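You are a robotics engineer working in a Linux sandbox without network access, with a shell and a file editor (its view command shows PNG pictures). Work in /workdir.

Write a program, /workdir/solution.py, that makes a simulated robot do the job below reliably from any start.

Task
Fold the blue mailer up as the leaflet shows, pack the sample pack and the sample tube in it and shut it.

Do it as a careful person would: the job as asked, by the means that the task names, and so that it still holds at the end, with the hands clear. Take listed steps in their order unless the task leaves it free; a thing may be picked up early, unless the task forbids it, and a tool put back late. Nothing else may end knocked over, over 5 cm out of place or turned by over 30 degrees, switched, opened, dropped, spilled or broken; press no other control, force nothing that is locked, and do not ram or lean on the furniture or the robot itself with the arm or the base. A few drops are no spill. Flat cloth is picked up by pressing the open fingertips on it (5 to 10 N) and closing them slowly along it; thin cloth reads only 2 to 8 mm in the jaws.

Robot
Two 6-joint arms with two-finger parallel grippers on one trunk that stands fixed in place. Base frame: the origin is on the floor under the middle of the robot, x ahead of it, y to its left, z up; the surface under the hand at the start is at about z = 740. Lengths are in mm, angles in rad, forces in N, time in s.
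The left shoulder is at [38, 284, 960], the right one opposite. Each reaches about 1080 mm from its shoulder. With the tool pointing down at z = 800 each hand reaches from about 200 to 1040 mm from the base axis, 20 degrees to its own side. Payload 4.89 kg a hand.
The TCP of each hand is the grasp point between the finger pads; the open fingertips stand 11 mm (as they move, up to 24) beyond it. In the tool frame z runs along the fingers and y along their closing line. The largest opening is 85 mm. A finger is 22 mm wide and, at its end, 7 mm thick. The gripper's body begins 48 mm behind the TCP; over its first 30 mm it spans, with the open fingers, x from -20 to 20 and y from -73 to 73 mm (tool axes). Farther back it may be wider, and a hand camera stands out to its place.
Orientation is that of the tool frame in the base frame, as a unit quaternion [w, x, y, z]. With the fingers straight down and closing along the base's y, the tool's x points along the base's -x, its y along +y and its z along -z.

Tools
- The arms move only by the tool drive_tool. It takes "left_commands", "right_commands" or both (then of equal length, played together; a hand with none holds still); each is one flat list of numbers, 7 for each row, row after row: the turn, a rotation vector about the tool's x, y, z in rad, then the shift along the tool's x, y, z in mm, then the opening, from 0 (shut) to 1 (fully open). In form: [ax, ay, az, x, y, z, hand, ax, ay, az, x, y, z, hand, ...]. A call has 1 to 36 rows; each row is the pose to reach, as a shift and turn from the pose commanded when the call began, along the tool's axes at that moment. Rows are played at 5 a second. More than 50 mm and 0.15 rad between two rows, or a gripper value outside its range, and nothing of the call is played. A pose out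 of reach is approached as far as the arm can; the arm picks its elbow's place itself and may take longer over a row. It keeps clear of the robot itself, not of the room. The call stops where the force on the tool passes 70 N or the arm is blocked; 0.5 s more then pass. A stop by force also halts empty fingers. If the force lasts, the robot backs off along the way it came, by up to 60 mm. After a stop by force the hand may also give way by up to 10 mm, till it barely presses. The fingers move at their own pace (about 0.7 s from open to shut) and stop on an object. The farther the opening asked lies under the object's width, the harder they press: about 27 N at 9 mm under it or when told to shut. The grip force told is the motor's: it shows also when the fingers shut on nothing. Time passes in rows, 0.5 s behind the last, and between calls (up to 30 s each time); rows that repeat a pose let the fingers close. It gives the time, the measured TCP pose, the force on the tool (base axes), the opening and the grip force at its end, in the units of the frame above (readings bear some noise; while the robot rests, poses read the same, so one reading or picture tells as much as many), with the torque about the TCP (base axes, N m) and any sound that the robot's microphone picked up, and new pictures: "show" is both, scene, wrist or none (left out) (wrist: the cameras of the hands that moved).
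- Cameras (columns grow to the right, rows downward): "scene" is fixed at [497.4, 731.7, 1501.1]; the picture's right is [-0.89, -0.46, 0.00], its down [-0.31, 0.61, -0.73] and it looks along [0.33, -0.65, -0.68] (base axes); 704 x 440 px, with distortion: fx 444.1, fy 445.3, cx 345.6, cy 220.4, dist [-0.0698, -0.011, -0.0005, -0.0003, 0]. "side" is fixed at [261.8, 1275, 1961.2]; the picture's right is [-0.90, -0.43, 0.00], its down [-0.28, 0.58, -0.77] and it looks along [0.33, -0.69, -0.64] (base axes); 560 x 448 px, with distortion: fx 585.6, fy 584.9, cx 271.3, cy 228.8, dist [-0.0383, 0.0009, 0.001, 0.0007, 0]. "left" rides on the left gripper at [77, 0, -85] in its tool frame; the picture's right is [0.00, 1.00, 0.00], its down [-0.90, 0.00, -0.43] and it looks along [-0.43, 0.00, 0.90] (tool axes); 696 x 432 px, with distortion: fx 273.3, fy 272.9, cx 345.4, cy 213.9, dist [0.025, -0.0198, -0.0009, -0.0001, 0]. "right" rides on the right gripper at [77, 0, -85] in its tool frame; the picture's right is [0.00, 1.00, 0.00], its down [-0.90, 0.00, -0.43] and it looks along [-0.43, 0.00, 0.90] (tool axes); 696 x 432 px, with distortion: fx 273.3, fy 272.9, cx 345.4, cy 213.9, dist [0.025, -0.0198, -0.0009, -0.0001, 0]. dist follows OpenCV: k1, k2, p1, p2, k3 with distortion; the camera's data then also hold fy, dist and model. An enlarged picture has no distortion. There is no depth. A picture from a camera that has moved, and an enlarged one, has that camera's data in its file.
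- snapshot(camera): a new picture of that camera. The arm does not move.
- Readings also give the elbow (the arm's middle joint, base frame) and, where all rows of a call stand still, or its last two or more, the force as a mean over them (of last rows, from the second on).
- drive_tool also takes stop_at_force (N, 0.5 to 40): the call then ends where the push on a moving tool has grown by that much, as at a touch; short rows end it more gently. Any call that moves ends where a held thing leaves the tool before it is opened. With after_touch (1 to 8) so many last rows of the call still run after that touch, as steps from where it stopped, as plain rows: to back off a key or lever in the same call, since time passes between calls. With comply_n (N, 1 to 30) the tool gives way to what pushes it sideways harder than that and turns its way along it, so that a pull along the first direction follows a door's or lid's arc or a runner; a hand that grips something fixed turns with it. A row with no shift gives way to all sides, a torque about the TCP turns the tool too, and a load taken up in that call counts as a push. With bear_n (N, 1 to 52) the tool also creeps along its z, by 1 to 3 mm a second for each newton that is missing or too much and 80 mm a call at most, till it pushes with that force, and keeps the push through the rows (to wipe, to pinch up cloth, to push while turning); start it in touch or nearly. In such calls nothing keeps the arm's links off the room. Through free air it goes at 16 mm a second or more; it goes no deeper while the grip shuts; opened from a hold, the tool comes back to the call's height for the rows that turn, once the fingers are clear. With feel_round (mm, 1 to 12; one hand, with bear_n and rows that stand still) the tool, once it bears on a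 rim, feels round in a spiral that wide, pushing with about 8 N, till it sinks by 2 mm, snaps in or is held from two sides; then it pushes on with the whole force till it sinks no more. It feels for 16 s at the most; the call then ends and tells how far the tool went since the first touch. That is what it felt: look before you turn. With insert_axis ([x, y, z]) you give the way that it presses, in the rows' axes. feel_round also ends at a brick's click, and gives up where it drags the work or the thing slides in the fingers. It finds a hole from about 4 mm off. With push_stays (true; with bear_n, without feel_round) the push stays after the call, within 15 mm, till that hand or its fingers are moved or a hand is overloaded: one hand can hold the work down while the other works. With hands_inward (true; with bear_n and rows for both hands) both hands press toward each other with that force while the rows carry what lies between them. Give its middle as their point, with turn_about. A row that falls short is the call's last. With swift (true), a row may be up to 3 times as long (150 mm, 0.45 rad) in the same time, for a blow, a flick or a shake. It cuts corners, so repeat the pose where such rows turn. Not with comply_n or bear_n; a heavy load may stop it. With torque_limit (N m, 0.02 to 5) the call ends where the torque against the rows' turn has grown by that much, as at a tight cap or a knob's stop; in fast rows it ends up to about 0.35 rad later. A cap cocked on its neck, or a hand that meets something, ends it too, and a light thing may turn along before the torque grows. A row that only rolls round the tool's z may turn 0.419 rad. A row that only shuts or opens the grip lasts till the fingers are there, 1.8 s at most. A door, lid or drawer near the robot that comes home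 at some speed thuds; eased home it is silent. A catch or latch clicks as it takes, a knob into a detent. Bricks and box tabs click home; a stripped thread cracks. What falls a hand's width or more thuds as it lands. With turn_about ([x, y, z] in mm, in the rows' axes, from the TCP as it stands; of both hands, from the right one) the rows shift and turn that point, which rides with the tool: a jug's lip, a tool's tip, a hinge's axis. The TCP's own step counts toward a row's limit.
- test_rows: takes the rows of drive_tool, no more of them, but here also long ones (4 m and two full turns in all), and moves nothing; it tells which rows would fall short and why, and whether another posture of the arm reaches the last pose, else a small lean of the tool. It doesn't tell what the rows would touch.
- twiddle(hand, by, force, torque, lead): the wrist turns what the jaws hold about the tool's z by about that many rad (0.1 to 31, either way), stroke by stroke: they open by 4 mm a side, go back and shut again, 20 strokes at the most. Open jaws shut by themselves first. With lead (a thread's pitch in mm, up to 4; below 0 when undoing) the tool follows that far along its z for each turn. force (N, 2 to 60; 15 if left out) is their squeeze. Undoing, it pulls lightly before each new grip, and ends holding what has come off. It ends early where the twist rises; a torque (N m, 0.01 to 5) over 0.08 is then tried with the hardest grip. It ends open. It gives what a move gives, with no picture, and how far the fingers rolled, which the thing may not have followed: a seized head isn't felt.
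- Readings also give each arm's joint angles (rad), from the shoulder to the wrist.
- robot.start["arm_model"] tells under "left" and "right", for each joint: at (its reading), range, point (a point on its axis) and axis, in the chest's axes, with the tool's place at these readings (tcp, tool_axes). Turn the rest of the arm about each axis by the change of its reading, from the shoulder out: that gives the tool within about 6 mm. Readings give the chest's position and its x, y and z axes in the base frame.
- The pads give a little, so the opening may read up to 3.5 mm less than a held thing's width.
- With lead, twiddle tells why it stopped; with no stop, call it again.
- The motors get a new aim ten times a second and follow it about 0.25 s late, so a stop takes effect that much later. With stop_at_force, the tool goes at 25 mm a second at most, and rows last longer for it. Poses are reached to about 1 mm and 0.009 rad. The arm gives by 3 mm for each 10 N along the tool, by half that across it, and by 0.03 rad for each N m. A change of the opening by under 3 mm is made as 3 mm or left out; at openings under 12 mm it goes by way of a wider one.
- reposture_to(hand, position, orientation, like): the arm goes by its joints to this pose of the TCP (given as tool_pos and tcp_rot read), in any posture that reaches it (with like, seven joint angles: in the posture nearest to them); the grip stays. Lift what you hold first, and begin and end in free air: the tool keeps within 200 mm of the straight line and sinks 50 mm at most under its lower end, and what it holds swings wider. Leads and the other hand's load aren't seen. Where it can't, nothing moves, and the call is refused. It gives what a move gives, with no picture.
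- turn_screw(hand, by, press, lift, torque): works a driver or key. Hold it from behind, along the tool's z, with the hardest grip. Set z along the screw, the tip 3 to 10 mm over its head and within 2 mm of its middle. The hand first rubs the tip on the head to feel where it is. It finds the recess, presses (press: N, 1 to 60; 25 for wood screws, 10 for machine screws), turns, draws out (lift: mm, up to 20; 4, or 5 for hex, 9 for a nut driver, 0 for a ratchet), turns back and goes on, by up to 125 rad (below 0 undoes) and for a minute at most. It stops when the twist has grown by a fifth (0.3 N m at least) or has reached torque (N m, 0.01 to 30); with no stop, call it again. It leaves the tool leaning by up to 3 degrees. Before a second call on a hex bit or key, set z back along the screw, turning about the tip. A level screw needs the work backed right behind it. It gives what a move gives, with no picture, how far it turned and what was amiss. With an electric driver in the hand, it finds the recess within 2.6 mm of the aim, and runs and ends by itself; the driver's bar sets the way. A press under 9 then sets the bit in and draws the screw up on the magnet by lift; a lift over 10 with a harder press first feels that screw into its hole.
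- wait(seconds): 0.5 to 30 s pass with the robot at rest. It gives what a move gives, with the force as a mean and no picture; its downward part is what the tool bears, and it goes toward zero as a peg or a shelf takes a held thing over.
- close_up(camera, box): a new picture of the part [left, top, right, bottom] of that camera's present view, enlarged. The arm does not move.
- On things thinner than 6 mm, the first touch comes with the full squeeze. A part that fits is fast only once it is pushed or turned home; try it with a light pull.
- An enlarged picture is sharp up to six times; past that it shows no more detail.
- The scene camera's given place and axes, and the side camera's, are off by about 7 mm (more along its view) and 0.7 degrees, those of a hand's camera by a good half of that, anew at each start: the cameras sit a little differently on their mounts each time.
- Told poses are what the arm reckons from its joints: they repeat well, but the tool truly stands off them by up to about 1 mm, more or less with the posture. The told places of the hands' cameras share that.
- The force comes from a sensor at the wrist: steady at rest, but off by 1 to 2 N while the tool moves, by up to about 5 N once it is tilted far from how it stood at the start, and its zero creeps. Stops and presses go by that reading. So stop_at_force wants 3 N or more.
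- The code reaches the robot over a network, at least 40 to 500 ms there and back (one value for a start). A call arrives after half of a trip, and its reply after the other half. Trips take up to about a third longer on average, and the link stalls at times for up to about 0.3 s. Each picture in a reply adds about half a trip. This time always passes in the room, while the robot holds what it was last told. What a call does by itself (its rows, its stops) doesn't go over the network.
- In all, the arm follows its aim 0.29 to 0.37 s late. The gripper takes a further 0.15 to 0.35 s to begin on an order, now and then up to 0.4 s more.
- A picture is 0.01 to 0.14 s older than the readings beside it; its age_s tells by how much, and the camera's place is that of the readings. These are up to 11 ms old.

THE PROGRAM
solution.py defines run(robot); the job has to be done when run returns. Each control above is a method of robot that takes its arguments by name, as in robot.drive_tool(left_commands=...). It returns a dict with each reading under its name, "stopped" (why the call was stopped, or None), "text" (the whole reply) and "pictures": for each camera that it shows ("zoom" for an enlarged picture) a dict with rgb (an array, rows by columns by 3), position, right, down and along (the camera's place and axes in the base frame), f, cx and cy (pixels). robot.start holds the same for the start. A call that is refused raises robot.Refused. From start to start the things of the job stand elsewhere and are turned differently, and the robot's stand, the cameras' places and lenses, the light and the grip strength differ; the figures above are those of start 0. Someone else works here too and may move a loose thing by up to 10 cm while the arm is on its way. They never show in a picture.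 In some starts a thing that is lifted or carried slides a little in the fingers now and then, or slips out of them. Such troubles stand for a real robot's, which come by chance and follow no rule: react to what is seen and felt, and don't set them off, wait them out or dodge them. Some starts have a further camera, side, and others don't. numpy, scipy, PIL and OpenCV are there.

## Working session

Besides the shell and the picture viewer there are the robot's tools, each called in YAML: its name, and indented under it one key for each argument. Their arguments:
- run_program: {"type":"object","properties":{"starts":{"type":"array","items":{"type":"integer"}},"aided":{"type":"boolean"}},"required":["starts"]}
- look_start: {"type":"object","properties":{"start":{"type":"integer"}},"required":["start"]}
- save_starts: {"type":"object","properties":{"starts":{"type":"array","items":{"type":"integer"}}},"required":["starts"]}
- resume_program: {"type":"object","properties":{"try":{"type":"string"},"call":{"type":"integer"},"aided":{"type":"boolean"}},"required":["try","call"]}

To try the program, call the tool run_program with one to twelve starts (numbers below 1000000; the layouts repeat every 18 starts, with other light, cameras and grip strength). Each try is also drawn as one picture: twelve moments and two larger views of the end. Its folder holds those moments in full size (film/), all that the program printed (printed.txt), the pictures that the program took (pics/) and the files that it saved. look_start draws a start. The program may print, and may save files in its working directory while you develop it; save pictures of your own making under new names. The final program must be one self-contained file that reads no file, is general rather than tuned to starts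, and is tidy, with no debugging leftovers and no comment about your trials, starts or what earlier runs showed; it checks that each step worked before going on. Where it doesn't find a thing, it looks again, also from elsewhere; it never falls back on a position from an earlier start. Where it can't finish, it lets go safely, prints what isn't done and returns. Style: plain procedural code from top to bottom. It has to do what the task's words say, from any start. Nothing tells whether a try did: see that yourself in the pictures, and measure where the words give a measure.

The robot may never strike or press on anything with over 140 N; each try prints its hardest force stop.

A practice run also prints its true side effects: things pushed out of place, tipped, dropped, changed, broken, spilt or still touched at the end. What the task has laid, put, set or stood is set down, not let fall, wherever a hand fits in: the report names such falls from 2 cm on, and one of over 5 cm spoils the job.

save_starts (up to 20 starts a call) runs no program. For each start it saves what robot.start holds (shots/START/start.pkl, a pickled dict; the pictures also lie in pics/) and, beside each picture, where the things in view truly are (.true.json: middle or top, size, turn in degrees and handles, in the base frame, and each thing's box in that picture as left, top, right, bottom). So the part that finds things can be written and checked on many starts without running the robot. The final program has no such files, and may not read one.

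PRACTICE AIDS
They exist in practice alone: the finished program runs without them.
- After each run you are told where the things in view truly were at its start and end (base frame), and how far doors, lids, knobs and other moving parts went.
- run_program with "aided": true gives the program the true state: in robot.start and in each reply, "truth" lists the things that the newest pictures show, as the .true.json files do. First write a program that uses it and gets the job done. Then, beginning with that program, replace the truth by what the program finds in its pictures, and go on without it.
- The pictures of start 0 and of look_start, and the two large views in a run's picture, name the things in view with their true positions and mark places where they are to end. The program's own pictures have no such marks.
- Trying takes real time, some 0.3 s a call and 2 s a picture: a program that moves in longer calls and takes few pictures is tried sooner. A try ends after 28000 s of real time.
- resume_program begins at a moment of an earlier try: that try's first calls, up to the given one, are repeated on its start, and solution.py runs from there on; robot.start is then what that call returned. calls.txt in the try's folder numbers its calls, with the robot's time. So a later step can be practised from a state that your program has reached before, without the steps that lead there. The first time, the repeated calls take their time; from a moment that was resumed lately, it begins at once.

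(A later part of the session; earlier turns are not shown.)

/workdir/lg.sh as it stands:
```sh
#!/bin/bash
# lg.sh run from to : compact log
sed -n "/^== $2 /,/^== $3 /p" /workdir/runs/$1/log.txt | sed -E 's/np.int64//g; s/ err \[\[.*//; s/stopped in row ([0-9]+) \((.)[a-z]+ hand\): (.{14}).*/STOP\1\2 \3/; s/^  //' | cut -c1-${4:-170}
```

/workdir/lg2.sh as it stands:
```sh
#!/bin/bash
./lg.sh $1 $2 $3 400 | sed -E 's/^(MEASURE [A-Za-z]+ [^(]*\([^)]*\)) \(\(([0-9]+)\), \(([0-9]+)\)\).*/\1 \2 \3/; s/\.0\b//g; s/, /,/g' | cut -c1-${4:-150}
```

run_program:
  starts: [43,44,46,47,49,51,52,63]
  aided: true

```text
start 43: the program ran to its end; ended at 583 s after 208 calls; force stops 0; side effects: none; picture: runs/034_start43/film.png
truly, at the start (base frame, mm): blue mailer middle [750.0, -47.0, 741.0], turned -61.0 degrees; sample pack middle [865.0, 358.0, 749.0], turned -140.0 degrees; blue mailer inside top [753.0, -45.0, 743.0], turned -61.0 degrees; sample tube middle [890.0, -383.0, 748.0], turned 91.0 degrees; blue mailer left inner wall middle [650.0, 131.0, 741.0], turned to 0.0 degrees (shut 90.0, open 0.0); blue mailer right front ear middle [732.0, -203.0, 741.0], turned to -0.0 degrees (shut 90.0, open 0.0); blue mailer left wall top middle [667.0, 101.0, 741.0], turned to 0.0 degrees (shut 90.0, open 0.0); blue mailer left outer wall middle [684.0, 71.0, 741.0], turned to 0.0 degrees (shut 90.0, open 0.0); blue mailer left front ear middle [608.0, 19.0, 741.0], turned to -0.0 degrees (shut 90.0, open 0.0); blue mailer left back ear middle [768.0, 109.0, 741.0], turned to 0.0 degrees (shut 90.0, open 0.0); blue mailer right inner wall middle [850.0, -225.0, 741.0], turned to 0.0 degrees (shut 90.0, open 0.0); blue mailer front wall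 middle [669.0, -92.0, 741.0], turned to 0.0 degrees (shut 90.0, open 0.0); blue mailer right wall top middle [833.0, -195.0, 741.0], turned to 0.0 degrees (shut 90.0, open 0.0); blue mailer right outer wall middle [816.0, -165.0, 741.0], turned to 0.0 degrees (shut 90.0, open 0.0); blue mailer left lid wing middle [855.0, 144.0, 741.0], turned to 0.0 degrees (shut 90.0, open 0.0); blue mailer back wall middle [831.0, -1.0, 741.0], turned to -0.0 degrees (shut 90.0, open 0.0)
truly, at the end (base frame, mm): blue mailer middle [710.0, -5.0, 741.0], turned -96.0 degrees; sample pack middle [694.0, -18.0, 752.0], turned 84.0 degrees; blue mailer inside top [714.0, -5.0, 743.0], turned -96.0 degrees; sample tube middle [743.0, -3.0, 751.0], turned 84.0 degrees; blue mailer right wall top middle [700.0, -105.0, 805.0], turned to 87.2 degrees (shut 90.0, open 0.0); blue mailer left wall top middle [720.0, 95.0, 804.0], turned to 93.0 degrees (shut 90.0, open 0.0); blue mailer right lid wing middle [702.0, -93.0, 779.0], turned to 97.6 degrees (shut 90.0, open 0.0); blue mailer left front ear middle [685.0, 98.0, 772.0], turned to 89.5 degrees (shut 90.0, open 0.0); blue mailer right outer wall middle [700.0, -108.0, 773.0], turned to 89.6 degrees (shut 90.0, open 0.0); blue mailer right inner wall middle [701.0, -101.0, 774.0], turned to 92.2 degrees (shut 90.0, open 0.0); blue mailer left lid wing middle [719.0, 83.0, 779.0], turned to 97.7 degrees (shut 90.0, open 0.0); blue mailer left outer wall middle [720.0, 98.0, 773.0], turned to 89.6 degrees (shut 90.0, open 0.0); blue mailer left inner wall middle [719.0, 91.0, 773.0], turned to 86.4 degrees (shut 90.0, open 0.0); blue mailer lid middle [710.0, -5.0, 802.0], turned to 90.8 degrees (shut 90.0, open 0.0); blue mailer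 front wall middle [648.0, 1.0, 773.0], turned to 89.2 degrees (shut 90.0, open 0.0); blue mailer left back ear middle [753.0, 91.0, 771.0], turned to 89.6 degrees (shut 90.0, open 0.0)
truly, parts that move: blue mailer left inner wall turns from 90 (shut) to 0 (open) degrees: 0 at the start, -0.6 to 106.9 on the way, 86.4 at the end; blue mailer right front ear turns from 90 (shut) to 0 (open) degrees: -0 at the start, -23.7 to 162.1 on the way, 89.5 at the end; blue mailer left wall top turns from 90 (shut) to 0 (open) degrees: 0 at the start, 0 to 98.5 on the way, 93 at the end; blue mailer left outer wall turns from 90 (shut) to 0 (open) degrees: 0 at the start, 0 to 90.5 on the way, 89.6 at the end; blue mailer left front ear turns from 90 (shut) to 0 (open) degrees: -0 at the start, -23.7 to 159.2 on the way, 89.5 at the end; blue mailer left back ear turns from 90 (shut) to 0 (open) degrees: 0 at the start, -22.5 to 158.5 on the way, 89.6 at the end; blue mailer right inner wall turns from 90 (shut) to 0 (open) degrees: 0 at the start, -0.5 to 108.9 on the way, 92.2 at the end; blue mailer front wall turns from 90 (shut) to 0 (open) degrees: 0 at the start, 0 to 144.9 on the way, 89.2 at the end
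The mailer is folded, packed and shut.

start 44: the program ran to its end; ended at 598 s after 206 calls; force stops 0; side effects: none; picture: runs/034_start44/film.png
truly, at the start (base frame, mm): blue mailer middle [746.0, -67.0, 741.0], turned -55.0 degrees; sample pack middle [794.0, 280.0, 749.0], turned 130.0 degrees; blue mailer inside top [749.0, -64.0, 743.0], turned -55.0 degrees; sample tube middle [814.0, -353.0, 748.0], turned -37.0 degrees; blue mailer right front ear middle [743.0, -224.0, 741.0], turned to -0.0 degrees (shut 90.0, open 0.0); blue mailer right inner wall middle [862.0, -234.0, 741.0], turned to 0.0 degrees (shut 90.0, open 0.0); blue mailer right wall top middle [842.0, -206.0, 741.0], turned to 0.0 degrees (shut 90.0, open 0.0); blue mailer front wall middle [669.0, -119.0, 741.0], turned to 0.0 degrees (shut 90.0, open 0.0); blue mailer right outer wall middle [823.0, -178.0, 741.0], turned to 0.0 degrees (shut 90.0, open 0.0)
truly, at the end (base frame, mm): blue mailer middle [719.0, 1.0, 741.0], turned -90.0 degrees; sample pack middle [705.0, -14.0, 752.0], turned 91.0 degrees; blue mailer inside top [723.0, 1.0, 743.0], turned -90.0 degrees; sample tube middle [753.0, 5.0, 751.0], turned 89.0 degrees; blue mailer left wall top middle [719.0, 101.0, 804.0], turned to 91.0 degrees (shut 90.0, open 0.0); blue mailer right wall top middle [718.0, -100.0, 805.0], turned to 89.1 degrees (shut 90.0, open 0.0); blue mailer left front ear middle [684.0, 101.0, 772.0], turned to 89.5 degrees (shut 90.0, open 0.0); blue mailer right front ear middle [684.0, -99.0, 772.0], turned to 89.5 degrees (shut 90.0, open 0.0); blue mailer left lid wing middle [719.0, 89.0, 779.0], turned to 97.9 degrees (shut 90.0, open 0.0); blue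 mailer right lid wing middle [719.0, -88.0, 779.0], turned to 97.6 degrees (shut 90.0, open 0.0); blue mailer left outer wall middle [719.0, 104.0, 773.0], turned to 89.6 degrees (shut 90.0, open 0.0); blue mailer right outer wall middle [718.0, -103.0, 773.0], turned to 89.6 degrees (shut 90.0, open 0.0); blue mailer left inner wall middle [719.0, 97.0, 773.0], turned to 88.4 degrees (shut 90.0, open 0.0); blue mailer right inner wall middle [718.0, -96.0, 774.0], turned to 90.2 degrees (shut 90.0, open 0.0); blue mailer lid middle [719.0, 1.0, 802.0], turned to 91.0 degrees (shut 90.0, open 0.0); blue mailer left back ear middle [752.0, 101.0, 771.0], turned to 89.6 degrees (shut 90.0, open 0.0)
truly, parts that move: blue mailer right front ear turns from 90 (shut) to 0 (open) degrees: -0 at the start, -22.8 to 160.6 on the way, 89.5 at the end; blue mailer right inner wall turns from 90 (shut) to 0 (open) degrees: 0 at the start, -0.5 to 108.4 on the way, 90.2 at the end; blue mailer right wall top turns from 90 (shut) to 0 (open) degrees: 0 at the start, 0 to 98.4 on the way, 89.1 at the end; blue mailer front wall turns from 90 (shut) to 0 (open) degrees: 0 at the start, 0 to 144.6 on the way, 89.2 at the end; blue mailer right outer wall turns from 90 (shut) to 0 (open) degrees: 0 at the start, 0 to 90 on the way, 89.6 at the end; blue mailer left inner wall turns from 90 (shut) to 0 (open) degrees: 0 at the start, -0.5 to 102.9 on the way, 88.4 at the end; blue mailer left wall top turns from 90 (shut) to 0 (open) degrees: 0 at the start, 0 to 97.8 on the way, 91 at the end; blue mailer left outer wall turns from 90 (shut) to 0 (open) degrees: 0 at the start, 0 to 90 on the way, 89.6 at the end
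The mailer is folded, packed and shut.

start 46: the program ran to its end; ended at 545 s after 203 calls; force stops 0; side effects: none; picture: runs/034_start46/film.png
truly, at the start (base frame, mm): blue mailer middle [721.0, 0.0, 741.0], turned -73.0 degrees; sample pack middle [896.0, 341.0, 749.0], turned -80.0 degrees; blue mailer inside top [725.0, 1.0, 743.0], turned -73.0 degrees; sample tube middle [814.0, -311.0, 748.0], turned 15.0 degrees; blue mailer left inner wall middle [661.0, 195.0, 741.0], turned to 0.0 degrees (shut 90.0, open 0.0); blue mailer left wall top middle [671.0, 162.0, 741.0], turned to 0.0 degrees (shut 90.0, open 0.0); blue mailer left back ear middle [771.0, 149.0, 741.0], turned to 0.0 degrees (shut 90.0, open 0.0); blue mailer left outer wall middle [681.0, 129.0, 741.0], turned to 0.0 degrees (shut 90.0, open 0.0); blue mailer left lid wing middle [864.0, 165.0, 741.0], turned to 0.0 degrees (shut 90.0, open 0.0); blue mailer left front ear middle [596.0, 94.0, 741.0], turned to -0.0 degrees (shut 90.0, open 0.0); blue mailer back wall middle [810.0, 28.0, 741.0], turned to -0.0 degrees (shut 90.0, open 0.0); blue mailer lid middle [898.0, 55.0, 741.0], turned to -0.0 degrees (shut 90.0, open 0.0); blue mailer right front ear middle [672.0, -149.0, 741.0], turned to -0.0 degrees (shut 90.0, open 0.0); blue mailer tuck flap middle [981.0, 81.0, 741.0], turned to -0.0 degrees (shut 90.0, open 0.0); blue mailer front wall middle [633.0, -28.0, 741.0], turned to 0.0 degrees (shut 90.0, open 0.0); blue mailer right outer wall middle [761.0, -129.0, 741.0], turned to 0.0 degrees (shut 90.0, open 0.0)
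truly, at the end (base frame, mm): blue mailer middle [714.0, -3.0, 741.0], turned -93.0 degrees; sample pack middle [700.0, -18.0, 752.0], turned -93.0 degrees; blue mailer inside top [718.0, -3.0, 743.0], turned -93.0 degrees; sample tube middle [749.0, -2.0, 751.0], turned 88.0 degrees; blue mailer right wall top middle [709.0, -103.0, 804.0], turned to 92.9 degrees (shut 90.0, open 0.0); blue mailer left wall top middle [720.0, 97.0, 805.0], turned to 88.9 degrees (shut 90.0, open 0.0); blue mailer right front ear middle [674.0, -101.0, 772.0], turned to 89.5 degrees (shut 90.0, open 0.0); blue mailer left front ear middle [685.0, 99.0, 772.0], turned to 89.5 degrees (shut 90.0, open 0.0); blue mailer right lid wing middle [710.0, -92.0, 779.0], turned to 97.6 degrees (shut 90.0, open 0.0); blue mailer right outer wall middle [709.0, -107.0, 773.0], turned to 89.6 degrees (shut 90.0, open 0.0); blue mailer right inner wall middle [709.0, -99.0, 773.0], turned to 86.4 degrees (shut 90.0, open 0.0); blue mailer left lid wing middle [719.0, 85.0, 779.0], turned to 98.8 degrees (shut 90.0, open 0.0); blue mailer left outer wall middle [720.0, 100.0, 773.0], turned to 89.6 degrees (shut 90.0, open 0.0); blue mailer left inner wall middle [719.0, 93.0, 774.0], turned to 90.5 degrees (shut 90.0, open 0.0); blue mailer lid middle [715.0, -3.0, 802.0], turned to 91.1 degrees (shut 90.0, open 0.0); blue mailer right back ear middle [742.0, -105.0, 771.0], turned to 89.6 degrees (shut 90.0, open 0.0)
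truly, parts that move: blue mailer left inner wall turns from 90 (shut) to 0 (open) degrees: 0 at the start, -0.6 to 104.8 on the way, 90.5 at the end; blue mailer left wall top turns from 90 (shut) to 0 (open) degrees: 0 at the start, 0 to 97.6 on the way, 88.9 at the end; blue mailer left back ear turns from 90 (shut) to 0 (open) degrees: 0 at the start, -22.6 to 158.6 on the way, 89.6 at the end; blue mailer left outer wall turns from 90 (shut) to 0 (open) degrees: 0 at the start, 0 to 90.5 on the way, 89.6 at the end; blue mailer left lid wing turns from 90 (shut) to 0 (open) degrees: 0 at the start, 0 to 171.5 on the way, 98.8 at the end; blue mailer left front ear turns from 90 (shut) to 0 (open) degrees: -0 at the start, -22.7 to 159.6 on the way, 89.5 at the end; blue mailer back wall turns from 90 (shut) to 0 (open) degrees: -0 at the start, -0 to 144.5 on the way, 91.1 at the end; blue mailer lid turns from 90 (shut) to 0 (open) degrees: -0 at the start, -9.4 to 91.1 on the way, 91.1 at the end
The mailer is folded, packed and shut.

start 47: the program ran to its end; ended at 580 s after 209 calls; force stops 0; side effects: none; picture: runs/034_start47/film.png
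truly, at the start (base frame, mm): blue mailer middle [717.0, -78.0, 741.0], turned -83.0 degrees; sample pack middle [826.0, 311.0, 749.0], turned 167.0 degrees; blue mailer inside top [721.0, -77.0, 743.0], turned -83.0 degrees; sample tube middle [783.0, -349.0, 748.0], turned -178.0 degrees; blue mailer right front ear middle [641.0, -215.0, 741.0], turned to -0.0 degrees (shut 90.0, open 0.0); blue mailer right inner wall middle [741.0, -281.0, 741.0], turned to 0.0 degrees (shut 90.0, open 0.0); blue mailer right wall top middle [737.0, -247.0, 741.0], turned to 0.0 degrees (shut 90.0, open 0.0); blue mailer right outer wall middle [733.0, -212.0, 741.0], turned to 0.0 degrees (shut 90.0, open 0.0); blue mailer left front ear middle [611.0, 38.0, 741.0], turned to -0.0 degrees (shut 90.0, open 0.0); blue mailer left inner wall middle [693.0, 125.0, 741.0], turned to 0.0 degrees (shut 90.0, open 0.0); blue mailer front wall middle [625.0, -89.0, 741.0], turned to 0.0 degrees (shut 90.0, open 0.0); blue mailer left wall top middle [697.0, 91.0, 741.0], turned to 0.0 degrees (shut 90.0, open 0.0); blue mailer left outer wall middle [701.0, 56.0, 741.0], turned to 0.0 degrees (shut 90.0, open 0.0); blue mailer right back ear middle [823.0, -194.0, 741.0], turned to 0.0 degrees (shut 90.0, open 0.0); blue mailer left back ear middle [793.0, 59.0, 741.0], turned to 0.0 degrees (shut 90.0, open 0.0); blue mailer back wall middle [810.0, -67.0, 741.0], turned to -0.0 degrees (shut 90.0, open 0.0)
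truly, at the end (base frame, mm): blue mailer middle [711.0, -2.0, 741.0], turned -96.0 degrees; sample pack middle [695.0, -16.0, 752.0], turned 84.0 degrees; blue mailer inside top [715.0, -2.0, 743.0], turned -96.0 degrees; sample tube middle [746.0, 1.0, 751.0], turned -96.0 degrees; blue mailer right wall top middle [700.0, -101.0, 805.0], turned to 88.4 degrees (shut 90.0, open 0.0); blue mailer left wall top middle [722.0, 98.0, 804.0], turned to 93.6 degrees (shut 90.0, open 0.0); blue mailer right front ear middle [667.0, -98.0, 771.0], turned to 89.6 degrees (shut 90.0, open 0.0); blue mailer right lid wing middle [703.0, -90.0, 780.0], turned to 98.1 degrees (shut 90.0, open 0.0); blue mailer left front ear middle [689.0, 101.0, 771.0], turned to 89.6 degrees (shut 90.0, open 0.0); blue mailer right outer wall middle [700.0, -105.0, 773.0], turned to 89.6 degrees (shut 90.0, open 0.0); blue mailer right inner wall middle [701.0, -97.0, 774.0], turned to 90.9 degrees (shut 90.0, open 0.0); blue mailer left lid wing middle [722.0, 87.0, 780.0], turned to 97.6 degrees (shut 90.0, open 0.0); blue mailer left outer wall middle [722.0, 101.0, 773.0], turned to 89.6 degrees (shut 90.0, open 0.0); blue mailer left inner wall middle [722.0, 94.0, 773.0], turned to 85.8 degrees (shut 90.0, open 0.0); blue mailer lid middle [713.0, -2.0, 803.0], turned to 91.5 degrees (shut 90.0, open 0.0); blue mailer right back ear middle [734.0, -105.0, 772.0], turned to 89.5 degrees (shut 90.0, open 0.0)
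truly, parts that move: blue mailer right front ear turns from 90 (shut) to 0 (open) degrees: -0 at the start, -23.4 to 160.6 on the way, 89.6 at the end; blue mailer right inner wall turns from 90 (shut) to 0 (open) degrees: 0 at the start, -0.5 to 109.3 on the way, 90.9 at the end; blue mailer right wall top turns from 90 (shut) to 0 (open) degrees: 0 at the start, 0 to 98.3 on the way, 88.4 at the end; blue mailer right outer wall turns from 90 (shut) to 0 (open) degrees: 0 at the start, 0 to 90.3 on the way, 89.6 at the end; blue mailer left front ear turns from 90 (shut) to 0 (open) degrees: -0 at the start, -23.4 to 159.4 on the way, 89.6 at the end; blue mailer left inner wall turns from 90 (shut) to 0 (open) degrees: 0 at the start, -0.9 to 109.2 on the way, 85.8 at the end; blue mailer front wall turns from 90 (shut) to 0 (open) degrees: 0 at the start, 0 to 144.8 on the way, 90.8 at the end; blue mailer left wall top turns from 90 (shut) to 0 (open) degrees: 0 at the start, 0 to 98.3 on the way, 93.6 at the end
The mailer is folded, packed and shut.

start 49: the program ran to its end; ended at 635 s after 216 calls; force stops 0; side effects: none; picture: runs/034_start49/film.png
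truly, at the start (base frame, mm): blue mailer middle [762.0, 68.0, 741.0], turned -54.0 degrees; sample pack middle [739.0, 453.0, 749.0], turned 16.0 degrees; blue mailer inside top [766.0, 70.0, 743.0], turned -54.0 degrees; sample tube middle [777.0, -278.0, 748.0], turned -114.0 degrees; blue mailer left inner wall middle [641.0, 232.0, 741.0], turned to 0.0 degrees (shut 90.0, open 0.0); blue mailer left wall top middle [662.0, 204.0, 741.0], turned to 0.0 degrees (shut 90.0, open 0.0); blue mailer left outer wall middle [682.0, 176.0, 741.0], turned to 0.0 degrees (shut 90.0, open 0.0); blue mailer left back ear middle [761.0, 225.0, 741.0], turned to 0.0 degrees (shut 90.0, open 0.0); blue mailer left front ear middle [613.0, 116.0, 741.0], turned to -0.0 degrees (shut 90.0, open 0.0); blue mailer left lid wing middle [843.0, 270.0, 741.0], turned to 0.0 degrees (shut 90.0, open 0.0)
truly, at the end (base frame, mm): blue mailer middle [712.0, -3.0, 741.0], turned -96.0 degrees; sample pack middle [695.0, -16.0, 752.0], turned -96.0 degrees; sample tube middle [745.0, -1.0, 751.0], turned -96.0 degrees; blue mailer right wall top middle [701.0, -102.0, 805.0], turned to 88.0 degrees (shut 90.0, open 0.0); blue mailer left wall top middle [722.0, 97.0, 804.0], turned to 93.4 degrees (shut 90.0, open 0.0); blue mailer right front ear middle [668.0, -99.0, 771.0], turned to 89.6 degrees (shut 90.0, open 0.0); blue mailer right lid wing middle [704.0, -90.0, 780.0], turned to 99.7 degrees (shut 90.0, open 0.0); blue mailer left front ear middle [689.0, 100.0, 771.0], turned to 89.6 degrees (shut 90.0, open 0.0); blue mailer right outer wall middle [701.0, -106.0, 773.0], turned to 89.6 degrees (shut 90.0, open 0.0); blue mailer right inner wall middle [701.0, -99.0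, 774.0], turned to 91.4 degrees (shut 90.0, open 0.0); blue mailer left lid wing middle [722.0, 85.0, 780.0], turned to 99.7 degrees (shut 90.0, open 0.0); blue mailer left outer wall middle [722.0, 100.0, 773.0], turned to 89.6 degrees (shut 90.0, open 0.0); blue mailer left inner wall middle [722.0, 93.0, 773.0], turned to 85.9 degrees (shut 90.0, open 0.0); blue mailer lid middle [714.0, -3.0, 803.0], turned to 91.5 degrees (shut 90.0, open 0.0); blue mailer right back ear middle [735.0, -106.0, 772.0], turned to 89.5 degrees (shut 90.0, open 0.0); blue mailer tuck flap middle [654.0, 3.0, 774.0], turned to 88.1 degrees (shut 90.0, open 0.0)
truly, parts that move: blue mailer left inner wall turns from 90 (shut) to 0 (open) degrees: 0 at the start, -0.5 to 109.6 on the way, 85.9 at the end; blue mailer left wall top turns from 90 (shut) to 0 (open) degrees: 0 at the start, 0 to 98.7 on the way, 93.4 at the end; blue mailer left outer wall turns from 90 (shut) to 0 (open) degrees: 0 at the start, 0 to 90.1 on the way, 89.6 at the end; blue mailer left back ear turns from 90 (shut) to 0 (open) degrees: 0 at the start, -26.4 to 157.4 on the way, 89.5 at the end; blue mailer left front ear turns from 90 (shut) to 0 (open) degrees: -0 at the start, -21.2 to 160.8 on the way, 89.6 at the end; blue mailer left lid wing turns from 90 (shut) to 0 (open) degrees: 0 at the start, 0 to 172 on the way, 99.7 at the end; blue mailer right front ear turns from 90 (shut) to 0 (open) degrees: -0 at the start, -21.2 to 160.7 on the way, 89.6 at the end; blue mailer front wall turns from 90 (shut) to 0 (open) degrees: 0 at the start, 0 to 144 on the way, 90.8 at the end
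The mailer is folded, packed and shut.

start 51: the program ran to its end; ended at 581 s after 223 calls; force stops 0; side effects: none; picture: runs/034_start51/film.png
truly, at the start (base frame, mm): blue mailer middle [710.0, 154.0, 741.0], turned -101.0 degrees; sample pack middle [914.0, 525.0, 749.0], turned 30.0 degrees; blue mailer inside top [714.0, 154.0, 743.0], turned -101.0 degrees; sample tube middle [782.0, -155.0, 748.0], turned 119.0 degrees; blue mailer right inner wall middle [671.0, -46.0, 741.0], turned to 0.0 degrees (shut 90.0, open 0.0); blue mailer right wall top middle [677.0, -12.0, 741.0], turned to 0.0 degrees (shut 90.0, open 0.0); blue mailer right front ear middle [596.0, 47.0, 741.0], turned to -0.0 degrees (shut 90.0, open 0.0); blue mailer left inner wall middle [750.0, 355.0, 741.0], turned to 0.0 degrees (shut 90.0, open 0.0); blue mailer right outer wall middle [684.0, 22.0, 741.0], turned to 0.0 degrees (shut 90.0, open 0.0); blue mailer left wall top middle [743.0, 321.0, 741.0], turned to 0.0 degrees (shut 90.0, open 0.0); blue mailer left front ear middle [645.0, 297.0, 741.0], turned to -0.0 degrees (shut 90.0, open 0.0); blue mailer left outer wall middle [736.0, 287.0, 741.0], turned to 0.0 degrees (shut 90.0, open 0.0); blue mailer right back ear middle [775.0, 12.0, 741.0], turned to 0.0 degrees (shut 90.0, open 0.0); blue mailer left back ear middle [825.0, 262.0, 741.0], turned to 0.0 degrees (shut 90.0, open 0.0); blue mailer front wall middle [619.0, 172.0, 741.0], turned to 0.0 degrees (shut 90.0, open 0.0); blue mailer left lid wing middle [914.0, 232.0, 741.0], turned to 0.0 degrees (shut 90.0, open 0.0)
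truly, at the end (base frame, mm): blue mailer middle [722.0, 0.0, 741.0], turned -90.0 degrees; sample pack middle [709.0, -15.0, 752.0], turned -88.0 degrees; blue mailer inside top [726.0, 0.0, 743.0], turned -90.0 degrees; sample tube middle [757.0, 5.0, 751.0], turned 91.0 degrees; blue mailer left wall top middle [721.0, 100.0, 804.0], turned to 90.9 degrees (shut 90.0, open 0.0); blue mailer right wall top middle [723.0, -100.0, 805.0], turned to 88.1 degrees (shut 90.0, open 0.0); blue mailer left front ear middle [687.0, 100.0, 772.0], turned to 89.5 degrees (shut 90.0, open 0.0); blue mailer right front ear middle [688.0, -101.0, 772.0], turned to 89.5 degrees (shut 90.0, open 0.0); blue mailer left lid wing middle [721.0, 88.0, 779.0], turned to 98.2 degrees (shut 90.0, open 0.0); blue mailer right lid wing middle [723.0, -89.0, 779.0], turned to 98.6 degrees (shut 90.0, open 0.0); blue mailer left outer wall middle [721.0, 103.0, 773.0], turned to 89.6 degrees (shut 90.0, open 0.0); blue mailer right outer wall middle [723.0, -104.0, 773.0], turned to 89.6 degrees (shut 90.0, open 0.0); blue mailer right inner wall middle [723.0, -97.0, 774.0], turned to 91.2 degrees (shut 90.0, open 0.0); blue mailer left inner wall middle [721.0, 96.0, 773.0], turned to 88.5 degrees (shut 90.0, open 0.0); blue mailer lid middle [722.0, 0.0, 802.0], turned to 90.8 degrees (shut 90.0, open 0.0); blue mailer left back ear middle [754.0, 100.0, 771.0], turned to 89.6 degrees (shut 90.0, open 0.0)
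truly, parts that move: blue mailer right inner wall turns from 90 (shut) to 0 (open) degrees: 0 at the start, -0.9 to 109.6 on the way, 91.2 at the end; blue mailer right wall top turns from 90 (shut) to 0 (open) degrees: 0 at the start, 0 to 98.3 on the way, 88.1 at the end; blue mailer right front ear turns from 90 (shut) to 0 (open) degrees: -0 at the start, -19.8 to 159.1 on the way, 89.5 at the end; blue mailer left inner wall turns from 90 (shut) to 0 (open) degrees: 0 at the start, -0.8 to 108.5 on the way, 88.5 at the end; blue mailer right outer wall turns from 90 (shut) to 0 (open) degrees: 0 at the start, 0 to 90.1 on the way, 89.6 at the end; blue mailer left wall top turns from 90 (shut) to 0 (open) degrees: 0 at the start, 0 to 97.6 on the way, 90.9 at the end; blue mailer left front ear turns from 90 (shut) to 0 (open) degrees: -0 at the start, -19.8 to 159.8 on the way, 89.5 at the end; blue mailer left outer wall turns from 90 (shut) to 0 (open) degrees: 0 at the start, 0 to 90.5 on the way, 89.6 at the end
pack the tube: the sample tube is no longer where it was
The mailer is folded, packed and shut.

start 52: the program ran to its end; ended at 610 s after 209 calls; force stops 0; side effects: none; picture: runs/034_start52/film.png
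truly, at the start (base frame, mm): blue mailer middle [704.0, 94.0, 741.0], turned -87.0 degrees; sample pack middle [906.0, 374.0, 749.0], turned 177.0 degrees; blue mailer inside top [708.0, 94.0, 743.0], turned -87.0 degrees; sample tube middle [719.0, -324.0, 748.0], turned -150.0 degrees; blue mailer right inner wall middle [716.0, -110.0, 741.0], turned to 0.0 degrees (shut 90.0, open 0.0); blue mailer right front ear middle [620.0, -39.0, 741.0], turned to -0.0 degrees (shut 90.0, open 0.0); blue mailer right wall top middle [714.0, -76.0, 741.0], turned to 0.0 degrees (shut 90.0, open 0.0); blue mailer right outer wall middle [712.0, -41.0, 741.0], turned to 0.0 degrees (shut 90.0, open 0.0); blue mailer left inner wall middle [691.0, 298.0, 741.0], turned to 0.0 degrees (shut 90.0, open 0.0); blue mailer right back ear middle [803.0, -28.0, 741.0], turned to 0.0 degrees (shut 90.0, open 0.0); blue mailer left front ear middle [605.0, 215.0, 741.0], turned to -0.0 degrees (shut 90.0, open 0.0); blue mailer left wall top middle [694.0, 263.0, 741.0], turned to 0.0 degrees (shut 90.0, open 0.0); blue mailer left outer wall middle [696.0, 229.0, 741.0], turned to 0.0 degrees (shut 90.0, open 0.0); blue mailer front wall middle [611.0, 88.0, 741.0], turned to 0.0 degrees (shut 90.0, open 0.0); blue mailer left back ear middle [788.0, 227.0, 741.0], turned to 0.0 degrees (shut 90.0, open 0.0); blue mailer right lid wing middle [896.0, -10.0, 741.0], turned to 0.0 degrees (shut 90.0, open 0.0)
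truly, at the end (base frame, mm): blue mailer middle [719.0, 2.0, 741.0], turned -89.0 degrees; sample pack middle [707.0, -14.0, 752.0], turned 92.0 degrees; blue mailer inside top [723.0, 2.0, 743.0], turned -89.0 degrees; sample tube middle [753.0, 8.0, 751.0], turned -89.0 degrees; blue mailer left wall top middle [718.0, 102.0, 804.0], turned to 91.2 degrees (shut 90.0, open 0.0); blue mailer right wall top middle [720.0, -98.0, 805.0], turned to 87.8 degrees (shut 90.0, open 0.0); blue mailer left front ear middle [684.0, 102.0, 772.0], turned to 89.5 degrees (shut 90.0, open 0.0); blue mailer right front ear middle [686.0, -98.0, 772.0], turned to 89.5 degrees (shut 90.0, open 0.0); blue mailer left lid wing middle [719.0, 91.0, 779.0], turned to 97.6 degrees (shut 90.0, open 0.0); blue mailer right lid wing middle [720.0, -87.0, 779.0], turned to 97.4 degrees (shut 90.0, open 0.0); blue mailer left outer wall middle [718.0, 106.0, 773.0], turned to 89.6 degrees (shut 90.0, open 0.0); blue mailer left inner wall middle [719.0, 98.0, 773.0], turned to 88.1 degrees (shut 90.0, open 0.0); blue mailer right outer wall middle [720.0, -101.0, 773.0], turned to 89.6 degrees (shut 90.0, open 0.0); blue mailer right inner wall middle [720.0, -94.0, 774.0], turned to 91.5 degrees (shut 90.0, open 0.0); blue mailer lid middle [720.0, 2.0, 802.0], turned to 90.9 degrees (shut 90.0, open 0.0); blue mailer left back ear middle [752.0, 103.0, 771.0], turned to 89.6 degrees (shut 90.0, open 0.0)
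truly, parts that move: blue mailer right inner wall turns from 90 (shut) to 0 (open) degrees: 0 at the start, -0.7 to 107.9 on the way, 91.5 at the end; blue mailer right front ear turns from 90 (shut) to 0 (open) degrees: -0 at the start, -20.7 to 161.3 on the way, 89.5 at the end; blue mailer right wall top turns from 90 (shut) to 0 (open) degrees: 0 at the start, 0 to 98.4 on the way, 87.8 at the end; blue mailer right outer wall turns from 90 (shut) to 0 (open) degrees: 0 at the start, 0 to 90.2 on the way, 89.6 at the end; blue mailer left inner wall turns from 90 (shut) to 0 (open) degrees: 0 at the start, -0.6 to 108.9 on the way, 88.1 at the end; blue mailer right back ear turns from 90 (shut) to 0 (open) degrees: 0 at the start, -10.8 to 157.4 on the way, 89.5 at the end; blue mailer left front ear turns from 90 (shut) to 0 (open) degrees: -0 at the start, -20.7 to 159.3 on the way, 89.5 at the end; blue mailer left wall top turns from 90 (shut) to 0 (open) degrees: 0 at the start, 0 to 98.5 on the way, 91.2 at the end
find the mailer: the mailer is not found
while getting clear: the mailer cannot be made out in the pictures
The mailer is folded, packed and shut.

start 63: the program ran to its end; ended at 635 s after 234 calls; force stops 0; side effects: none; picture: runs/034_start63/film.png
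truly, at the start (base frame, mm): blue mailer middle [726.0, 102.0, 741.0], turned -64.0 degrees; sample pack middle [744.0, 337.0, 749.0], turned 90.0 degrees; blue mailer inside top [730.0, 104.0, 743.0], turned -64.0 degrees; sample tube middle [740.0, -263.0, 748.0], turned 1.0 degrees; blue mailer left inner wall middle [636.0, 285.0, 741.0], turned to 0.0 degrees (shut 90.0, open 0.0); blue mailer left wall top middle [651.0, 255.0, 741.0], turned to 0.0 degrees (shut 90.0, open 0.0); blue mailer left front ear middle [587.0, 176.0, 741.0], turned to -0.0 degrees (shut 90.0, open 0.0); blue mailer left outer wall middle [666.0, 223.0, 741.0], turned to 0.0 degrees (shut 90.0, open 0.0); blue mailer right front ear middle [700.0, -52.0, 741.0], turned to -0.0 degrees (shut 90.0, open 0.0); blue mailer left back ear middle [752.0, 257.0, 741.0], turned to 0.0 degrees (shut 90.0, open 0.0); blue mailer front wall middle [643.0, 61.0, 741.0], turned to 0.0 degrees (shut 90.0, open 0.0); blue mailer right wall top middle [801.0, -50.0, 741.0], turned to 0.0 degrees (shut 90.0, open 0.0); blue mailer right outer wall middle [786.0, -19.0, 741.0], turned to 0.0 degrees (shut 90.0, open 0.0); blue mailer right inner wall middle [816.0, -81.0, 741.0], turned to 0.0 degrees (shut 90.0, open 0.0); blue mailer left lid wing middle [841.0, 288.0, 741.0], turned to 0.0 degrees (shut 90.0, open 0.0); blue mailer back wall middle [810.0, 144.0, 741.0], turned to -0.0 degrees (shut 90.0, open 0.0)
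truly, at the end (base frame, mm): blue mailer middle [716.0, 0.0, 741.0], turned -92.0 degrees; sample pack middle [703.0, -15.0, 752.0], turned 89.0 degrees; blue mailer inside top [720.0, -1.0, 743.0], turned -92.0 degrees; sample tube middle [750.0, 4.0, 751.0], turned 87.0 degrees; blue mailer right wall top middle [713.0, -101.0, 805.0], turned to 88.9 degrees (shut 90.0, open 0.0); blue mailer left wall top middle [719.0, 100.0, 804.0], turned to 91.2 degrees (shut 90.0, open 0.0); blue mailer right front ear middle [679.0, -99.0, 772.0], turned to 89.5 degrees (shut 90.0, open 0.0); blue mailer left front ear middle [685.0, 101.0, 772.0], turned to 89.5 degrees (shut 90.0, open 0.0); blue mailer right lid wing middle [714.0, -89.0, 779.0], turned to 98.4 degrees (shut 90.0, open 0.0); blue mailer left lid wing middle [719.0, 88.0, 779.0], turned to 99.5 degrees (shut 90.0, open 0.0); blue mailer right outer wall middle [713.0, -104.0, 773.0], turned to 89.6 degrees (shut 90.0, open 0.0); blue mailer right inner wall middle [713.0, -97.0, 774.0], turned to 90.4 degrees (shut 90.0, open 0.0); blue mailer left outer wall middle [719.0, 103.0, 773.0], turned to 89.6 degrees (shut 90.0, open 0.0); blue mailer left inner wall middle [719.0, 96.0, 773.0], turned to 88.1 degrees (shut 90.0, open 0.0); blue mailer lid middle [717.0, 0.0, 802.0], turned to 90.7 degrees (shut 90.0, open 0.0); blue mailer right back ear middle [747.0, -102.0, 771.0], turned to 89.6 degrees (shut 90.0, open 0.0)
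truly, parts that move: blue mailer left inner wall turns from 90 (shut) to 0 (open) degrees: 0 at the start, -0.8 to 109.3 on the way, 88.1 at the end; blue mailer left wall top turns from 90 (shut) to 0 (open) degrees: 0 at the start, 0 to 98.5 on the way, 91.2 at the end; blue mailer left front ear turns from 90 (shut) to 0 (open) degrees: -0 at the start, -24.7 to 160.9 on the way, 89.5 at the end; blue mailer left outer wall turns from 90 (shut) to 0 (open) degrees: 0 at the start, 0 to 90.3 on the way, 89.6 at the end; blue mailer right front ear turns from 90 (shut) to 0 (open) degrees: -0 at the start, -24.7 to 162.6 on the way, 89.5 at the end; blue mailer left back ear turns from 90 (shut) to 0 (open) degrees: 0 at the start, -24.3 to 157.5 on the way, 89.6 at the end; blue mailer front wall turns from 90 (shut) to 0 (open) degrees: 0 at the start, 0 to 145.3 on the way, 89.2 at the end; blue mailer right wall top turns from 90 (shut) to 0 (open) degrees: 0 at the start, 0 to 98.4 on the way, 88.9 at the end
pack the tube: the sample tube slipped out of the fingers
The mailer is folded, packed and shut.
```

```bash
cd /workdir; sed -E 's/np.int64//g' runs/034_start52/log.txt | head -22 | cut -c1-170; ./lg2.sh 034_start49 17 19 150
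```

```text
== 0 find the mailer after call 0 real 0s
  1 3.0 survey:620  mailer[704, 94, 741, -87, 0] pack[906, 374, 749, 177, 0] tube[719, -324, 748, -150, 0] | l[0,0,0]w85.2 r[-1,0,-1]w85.2
SUPPORT 5 ((321), (505))
  2 12.7 survey:620  | l[0,0,0]w85.2 r[0,0,-1]w85.2
SUPPORT 5 ((315), (462))
  3 21.5 survey:620  | l[1,1,0]w85.2 r[0,0,0]w85.2
SUPPORT 5 ((273), (419))
TROUBLE the mailer is not found
  4 29.7 look:605  | l[0,1,-1]w85.2 r[0,-2,0]w85.2
MEASURE False [760.0, 0.0, -90.0] ([704.0, 94.0], -87.0) ((30), (472))  err [[0.1, 0.1, 0.1], [-0.4, 0.1, -0.1]] 1.4s
  5 33.0 look:605  | l[2,0,-1]w85.2 r[1,0,0]w85.2
MEASURE False [760.0, 0.0, -90.0] ([704.0, 94.0], -87.0) ((20), (461))  err [[0.2, 0.3, 0.5], [-0.3, -0.0, -0.0]] 2.0s
  6 37.2 look:605  | l[0,0,-1]w85.2 r[0,-2,0]w85.2
MEASURE False [760.0, 0.0, -90.0] ([704.0, 94.0], -87.0) ((32), (524))  err [[0.5, 0.9, -0.1], [-0.3, 0.3, -0.0]] 1.6s
  7 41.5 survey:620  | l[1,1,0]w85.2 r[0,1,-1]w85.2
SUPPORT 5 ((331), (505))
  8 48.8 survey:620  | l[0,0,0]w85.2 r[-1,0,0]w85.2
SUPPORT 5 ((329), (462))
  9 57.4 survey:630  | l[1,1,0]w85.2 r[1,-1,0]w85.2
  10 59.8 survey:630  | l[2,0,1]w85.2 r[1,0,0]w85.2
edge 582.2314814814815 {-1: array([ 2.35050318, -1.88844463,  5.95358434,  0.12863347,  0.61477996,
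       -0.07770893]), 1: array([-5.02731633,  4.16673504, -4.47582968, -0.56987937,  0.33098017,
== 17 fold the tuck flap after call 192 real 2315s
193 579.4 hold_down:551  | l[-1,0,-1]w39.5 r[-1,0,2]w30
194 581 hold_down:552  | l[-1,-1,10]w40.3 r[0,0,2]w30
195 582.4 bend_by_tuck:1169  | l[-1,-2,11]w40.3 r[0,0,2]w30
196 584.4 bend_by_tuck:1170  | l[-1,-1,10]w40.3 r[0,0,2]w2.7
197 587.8 bend_by_tuck:1173 tf=93 bw=89 mailer[722,1,742,-89,0] pack[707,-14,753,-89,0] tube[755,7,752,-89,0] | l[0,2,9]w39.9 r[0,-2,9]w2.7
198 590 bend_by_tuck:1176 tf=51 | l[-1,1,9]w39.9 r[2,-1,7]w3
199 592.2 bend_by_tuck:1177 tf=47 | l[-1,1,9]w39.9 r[-1,0,4]w30
200 593.7 bend_by_tuck:1178  | l[-1,1,9]w39.9 r[-1,0,4]w30
201 596.8 look:605  | l[-1,1,-1]w85.1 r[0,0,3]w85.1
MEASURE True [721.5,2.6,-89.1] ([722,2],-89) 561 603
== 18 shut the lid after call 201 real 2416s
202 603.1 hold_down:551  | l[-1,0,-1]w39.5 r[0,1,0]w52.4
203 604.7 hold_down:552  | l[-1,-1,9]w39.9 r[0,0,0]w52.4
204 606.4 shut_lid:1215 tf=50 lid=3 | l[-1,-1,9]w39.9 r[0,1,1]w48.3
205 607.8 shut_lid:1215 tf=63 lid=6 | l[-1,0,9]w39.9 r[0,1,3]w48.3
206 609.2 shut_lid:1215 tf=80 lid=10 bw=91 | l[-1,-1,9]w39.9 r[-1,0,4]w48.3
207 610.8 shut_lid:1215 tf=90 lid=19 | l[-1,0,9]w39.9 r[0,0,4]w48.6
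208 612.6 shut_lid:1215 tf=99 lid=34 | l[-1,0,9]w39.9 r[-1,-2,5]w46.4
209 614.2 shut_lid:1215 tf=108 lid=47 | l[-1,0,9]w39.9 r[-1,-3,4]w44.1
210 615.7 shut_lid:1215 tf=111 lid=54 pack[709,-13,752,-89,0] tube[757,8,751,-88,0] | l[-2,-1,10]w39.9 r[-1,-1,4]w41.4
211 617 shut_lid:1215 lid=60 | l[-1,-1,9]w39.9 r[0,-3,6]w42.2
212 618.5 shut_lid:1215 tf=108 lid=65 | l[-1,-1,9]w39.9 r[0,1,4]w43.3
213 621.5 shut_lid:1216 tf=90 lid=90 mailer[711,-3,741,-96,0] pack[694,-16,752,-96,0] tube[744,-1,751,-96,0] | l[-1,1,7]w39.9 r[2,-3,10]w47.1
214 630.3 shut_lid:1217  | l[-2,0,8]w39.9 r[0,-4,10]w47.5
215 631.9 shut_lid:1218  | l[-1,0,8]w39.9 r[0,0,2]w42.6
216 635 look:605  | l[-1,1,-1]w85.1 r[0,0,2]w84.7
MEASURE True [711.4,-2.1,-95.8] ([712,-3],-96) 575 590
```

```bash
cd /workdir && for k in 43 44 46 47 51 52 63; do echo "-- $k"; ./lg2.sh 034_start$k 18 19 170 | tail -7 | head -5 | cut -d' ' -f3- ; done
```

```text
-- 43
shut_lid:1215 lid=61 | l[0,-1,10]w40.8 r[1,-2,5]w41.5
shut_lid:1215 tf=108 lid=65 | l[0,-1,10]w40.8 r[2,-1,4]w43.2
shut_lid:1216 tf=89 lid=91 mailer[710,-5,741,-96,0] pack[694,-18,752,84,0] tube[743,-3,751,84,0] | l[0,-1,8]w40.8 r[2,0,5]w44.4
shut_lid:1217  | l[0,-1,9]w40.8 r[2,0,4]w44.4
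shut_lid:1218  | l[0,0,8]w40.8 r[2,0,2]w43.9
-- 44
shut_lid:1215 lid=64 | l[0,-1,11]w39.7 r[0,0,1]w43.2
shut_lid:1216 tf=89 lid=91 | l[1,-2,11]w39.2 r[1,1,1]w41.6
shut_lid:1217  | l[1,-2,11]w39.2 r[1,1,1]w41.6
shut_lid:1218  | l[0,-2,11]w39.2 r[1,1,-2]w44.3
look:605  | l[1,-1,-1]w41.3 r[0,1,-2]w44.3 STOP3l the held thing
-- 46
shut_lid:1215 lid=61 pack[709,-16,752,-89,0] | l[0,1,12]w40.4 r[0,-3,4]w42
shut_lid:1215 tf=110 lid=65 | l[0,1,12]w40.4 r[1,-2,3]w43.2
shut_lid:1216 tf=88 lid=91 mailer[714,-3,741,-93,0] pack[700,-18,752,-93,0] tube[749,-2,751,88,0] | l[1,2,11]w40.4 r[1,1,4]w41.6
shut_lid:1217  | l[1,1,11]w40.4 r[0,1,4]w41.6
shut_lid:1218  | l[0,1,11]w40.4 r[0,0,0]w44.5
-- 47
shut_lid:1215 lid=61 pack[710,-13,752,92,0] tube[758,10,751,-88,0] | l[1,0,12]w40.5 r[0,-3,3]w43.1
shut_lid:1215 tf=106 lid=66 | l[1,0,11]w40.5 r[1,-3,2]w43.5
shut_lid:1216 tf=101 lid=86 mailer[709,-2,741,-97,0] pack[693,-16,752,84,0] tube[744,0,751,-96,0] | l[1,0,9]w40.5 r[4,-5,18]w50.7
shut_lid:1217 tf=88 lid=92 mailer[711,-2,741,-96,0] pack[695,-16,752,84,0] tube[746,1,751,-96,0] | l[1,0,9]w40.5 r[1,-5,9]w47.1
shut_lid:1218 bw=90 | l[1,0,9]w40.5 r[0,0,0]w42
-- 51
shut_lid:1215 tf=116 lid=59 | l[-2,-1,11]w40.8 r[1,0,2]w42.1
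shut_lid:1215 tf=108 lid=65 | l[-2,-1,11]w40.8 r[0,-1,1]w46
shut_lid:1216 tf=89 lid=90 | l[-1,-1,11]w40.8 r[0,1,2]w43.2
shut_lid:1217  | l[-1,-1,11]w40.8 r[0,2,1]w43.2
shut_lid:1218  | l[-2,-1,11]w40.8 r[0,2,-1]w43.2
-- 52
shut_lid:1215 lid=62 | l[4,0,12]w40.8 r[-1,-6,2]w43.2
shut_lid:1215 tf=108 lid=67 | l[3,-1,12]w40.8 r[0,-6,1]w43.2
shut_lid:1216 tf=89 lid=91 | l[4,-1,12]w40.8 r[-1,-2,1]w43.2
shut_lid:1217  | l[3,-1,12]w40.8 r[-1,-2,1]w43.2
shut_lid:1218  | l[3,0,12]w40.8 r[-1,-2,-2]w43.2
-- 63
shut_lid:1215 lid=62 | l[-1,-2,12]w40.5 r[-1,-4,2]w43.1
shut_lid:1215 tf=108 lid=65 | l[-1,-2,12]w40.5 r[0,-3,3]w44
shut_lid:1216 tf=89 lid=90 mailer[716,0,741,-92,0] pack[703,-15,752,89,0] tube[750,4,751,87,0] | l[0,-1,12]w40.5 r[-2,-1,2]w43.1
shut_lid:1217  | l[-1,-1,12]w40.5 r[-1,-1,2]w43.1
shut_lid:1218  | l[-1,-1,11]w40.5 r[-1,-1,0]w42.9
```

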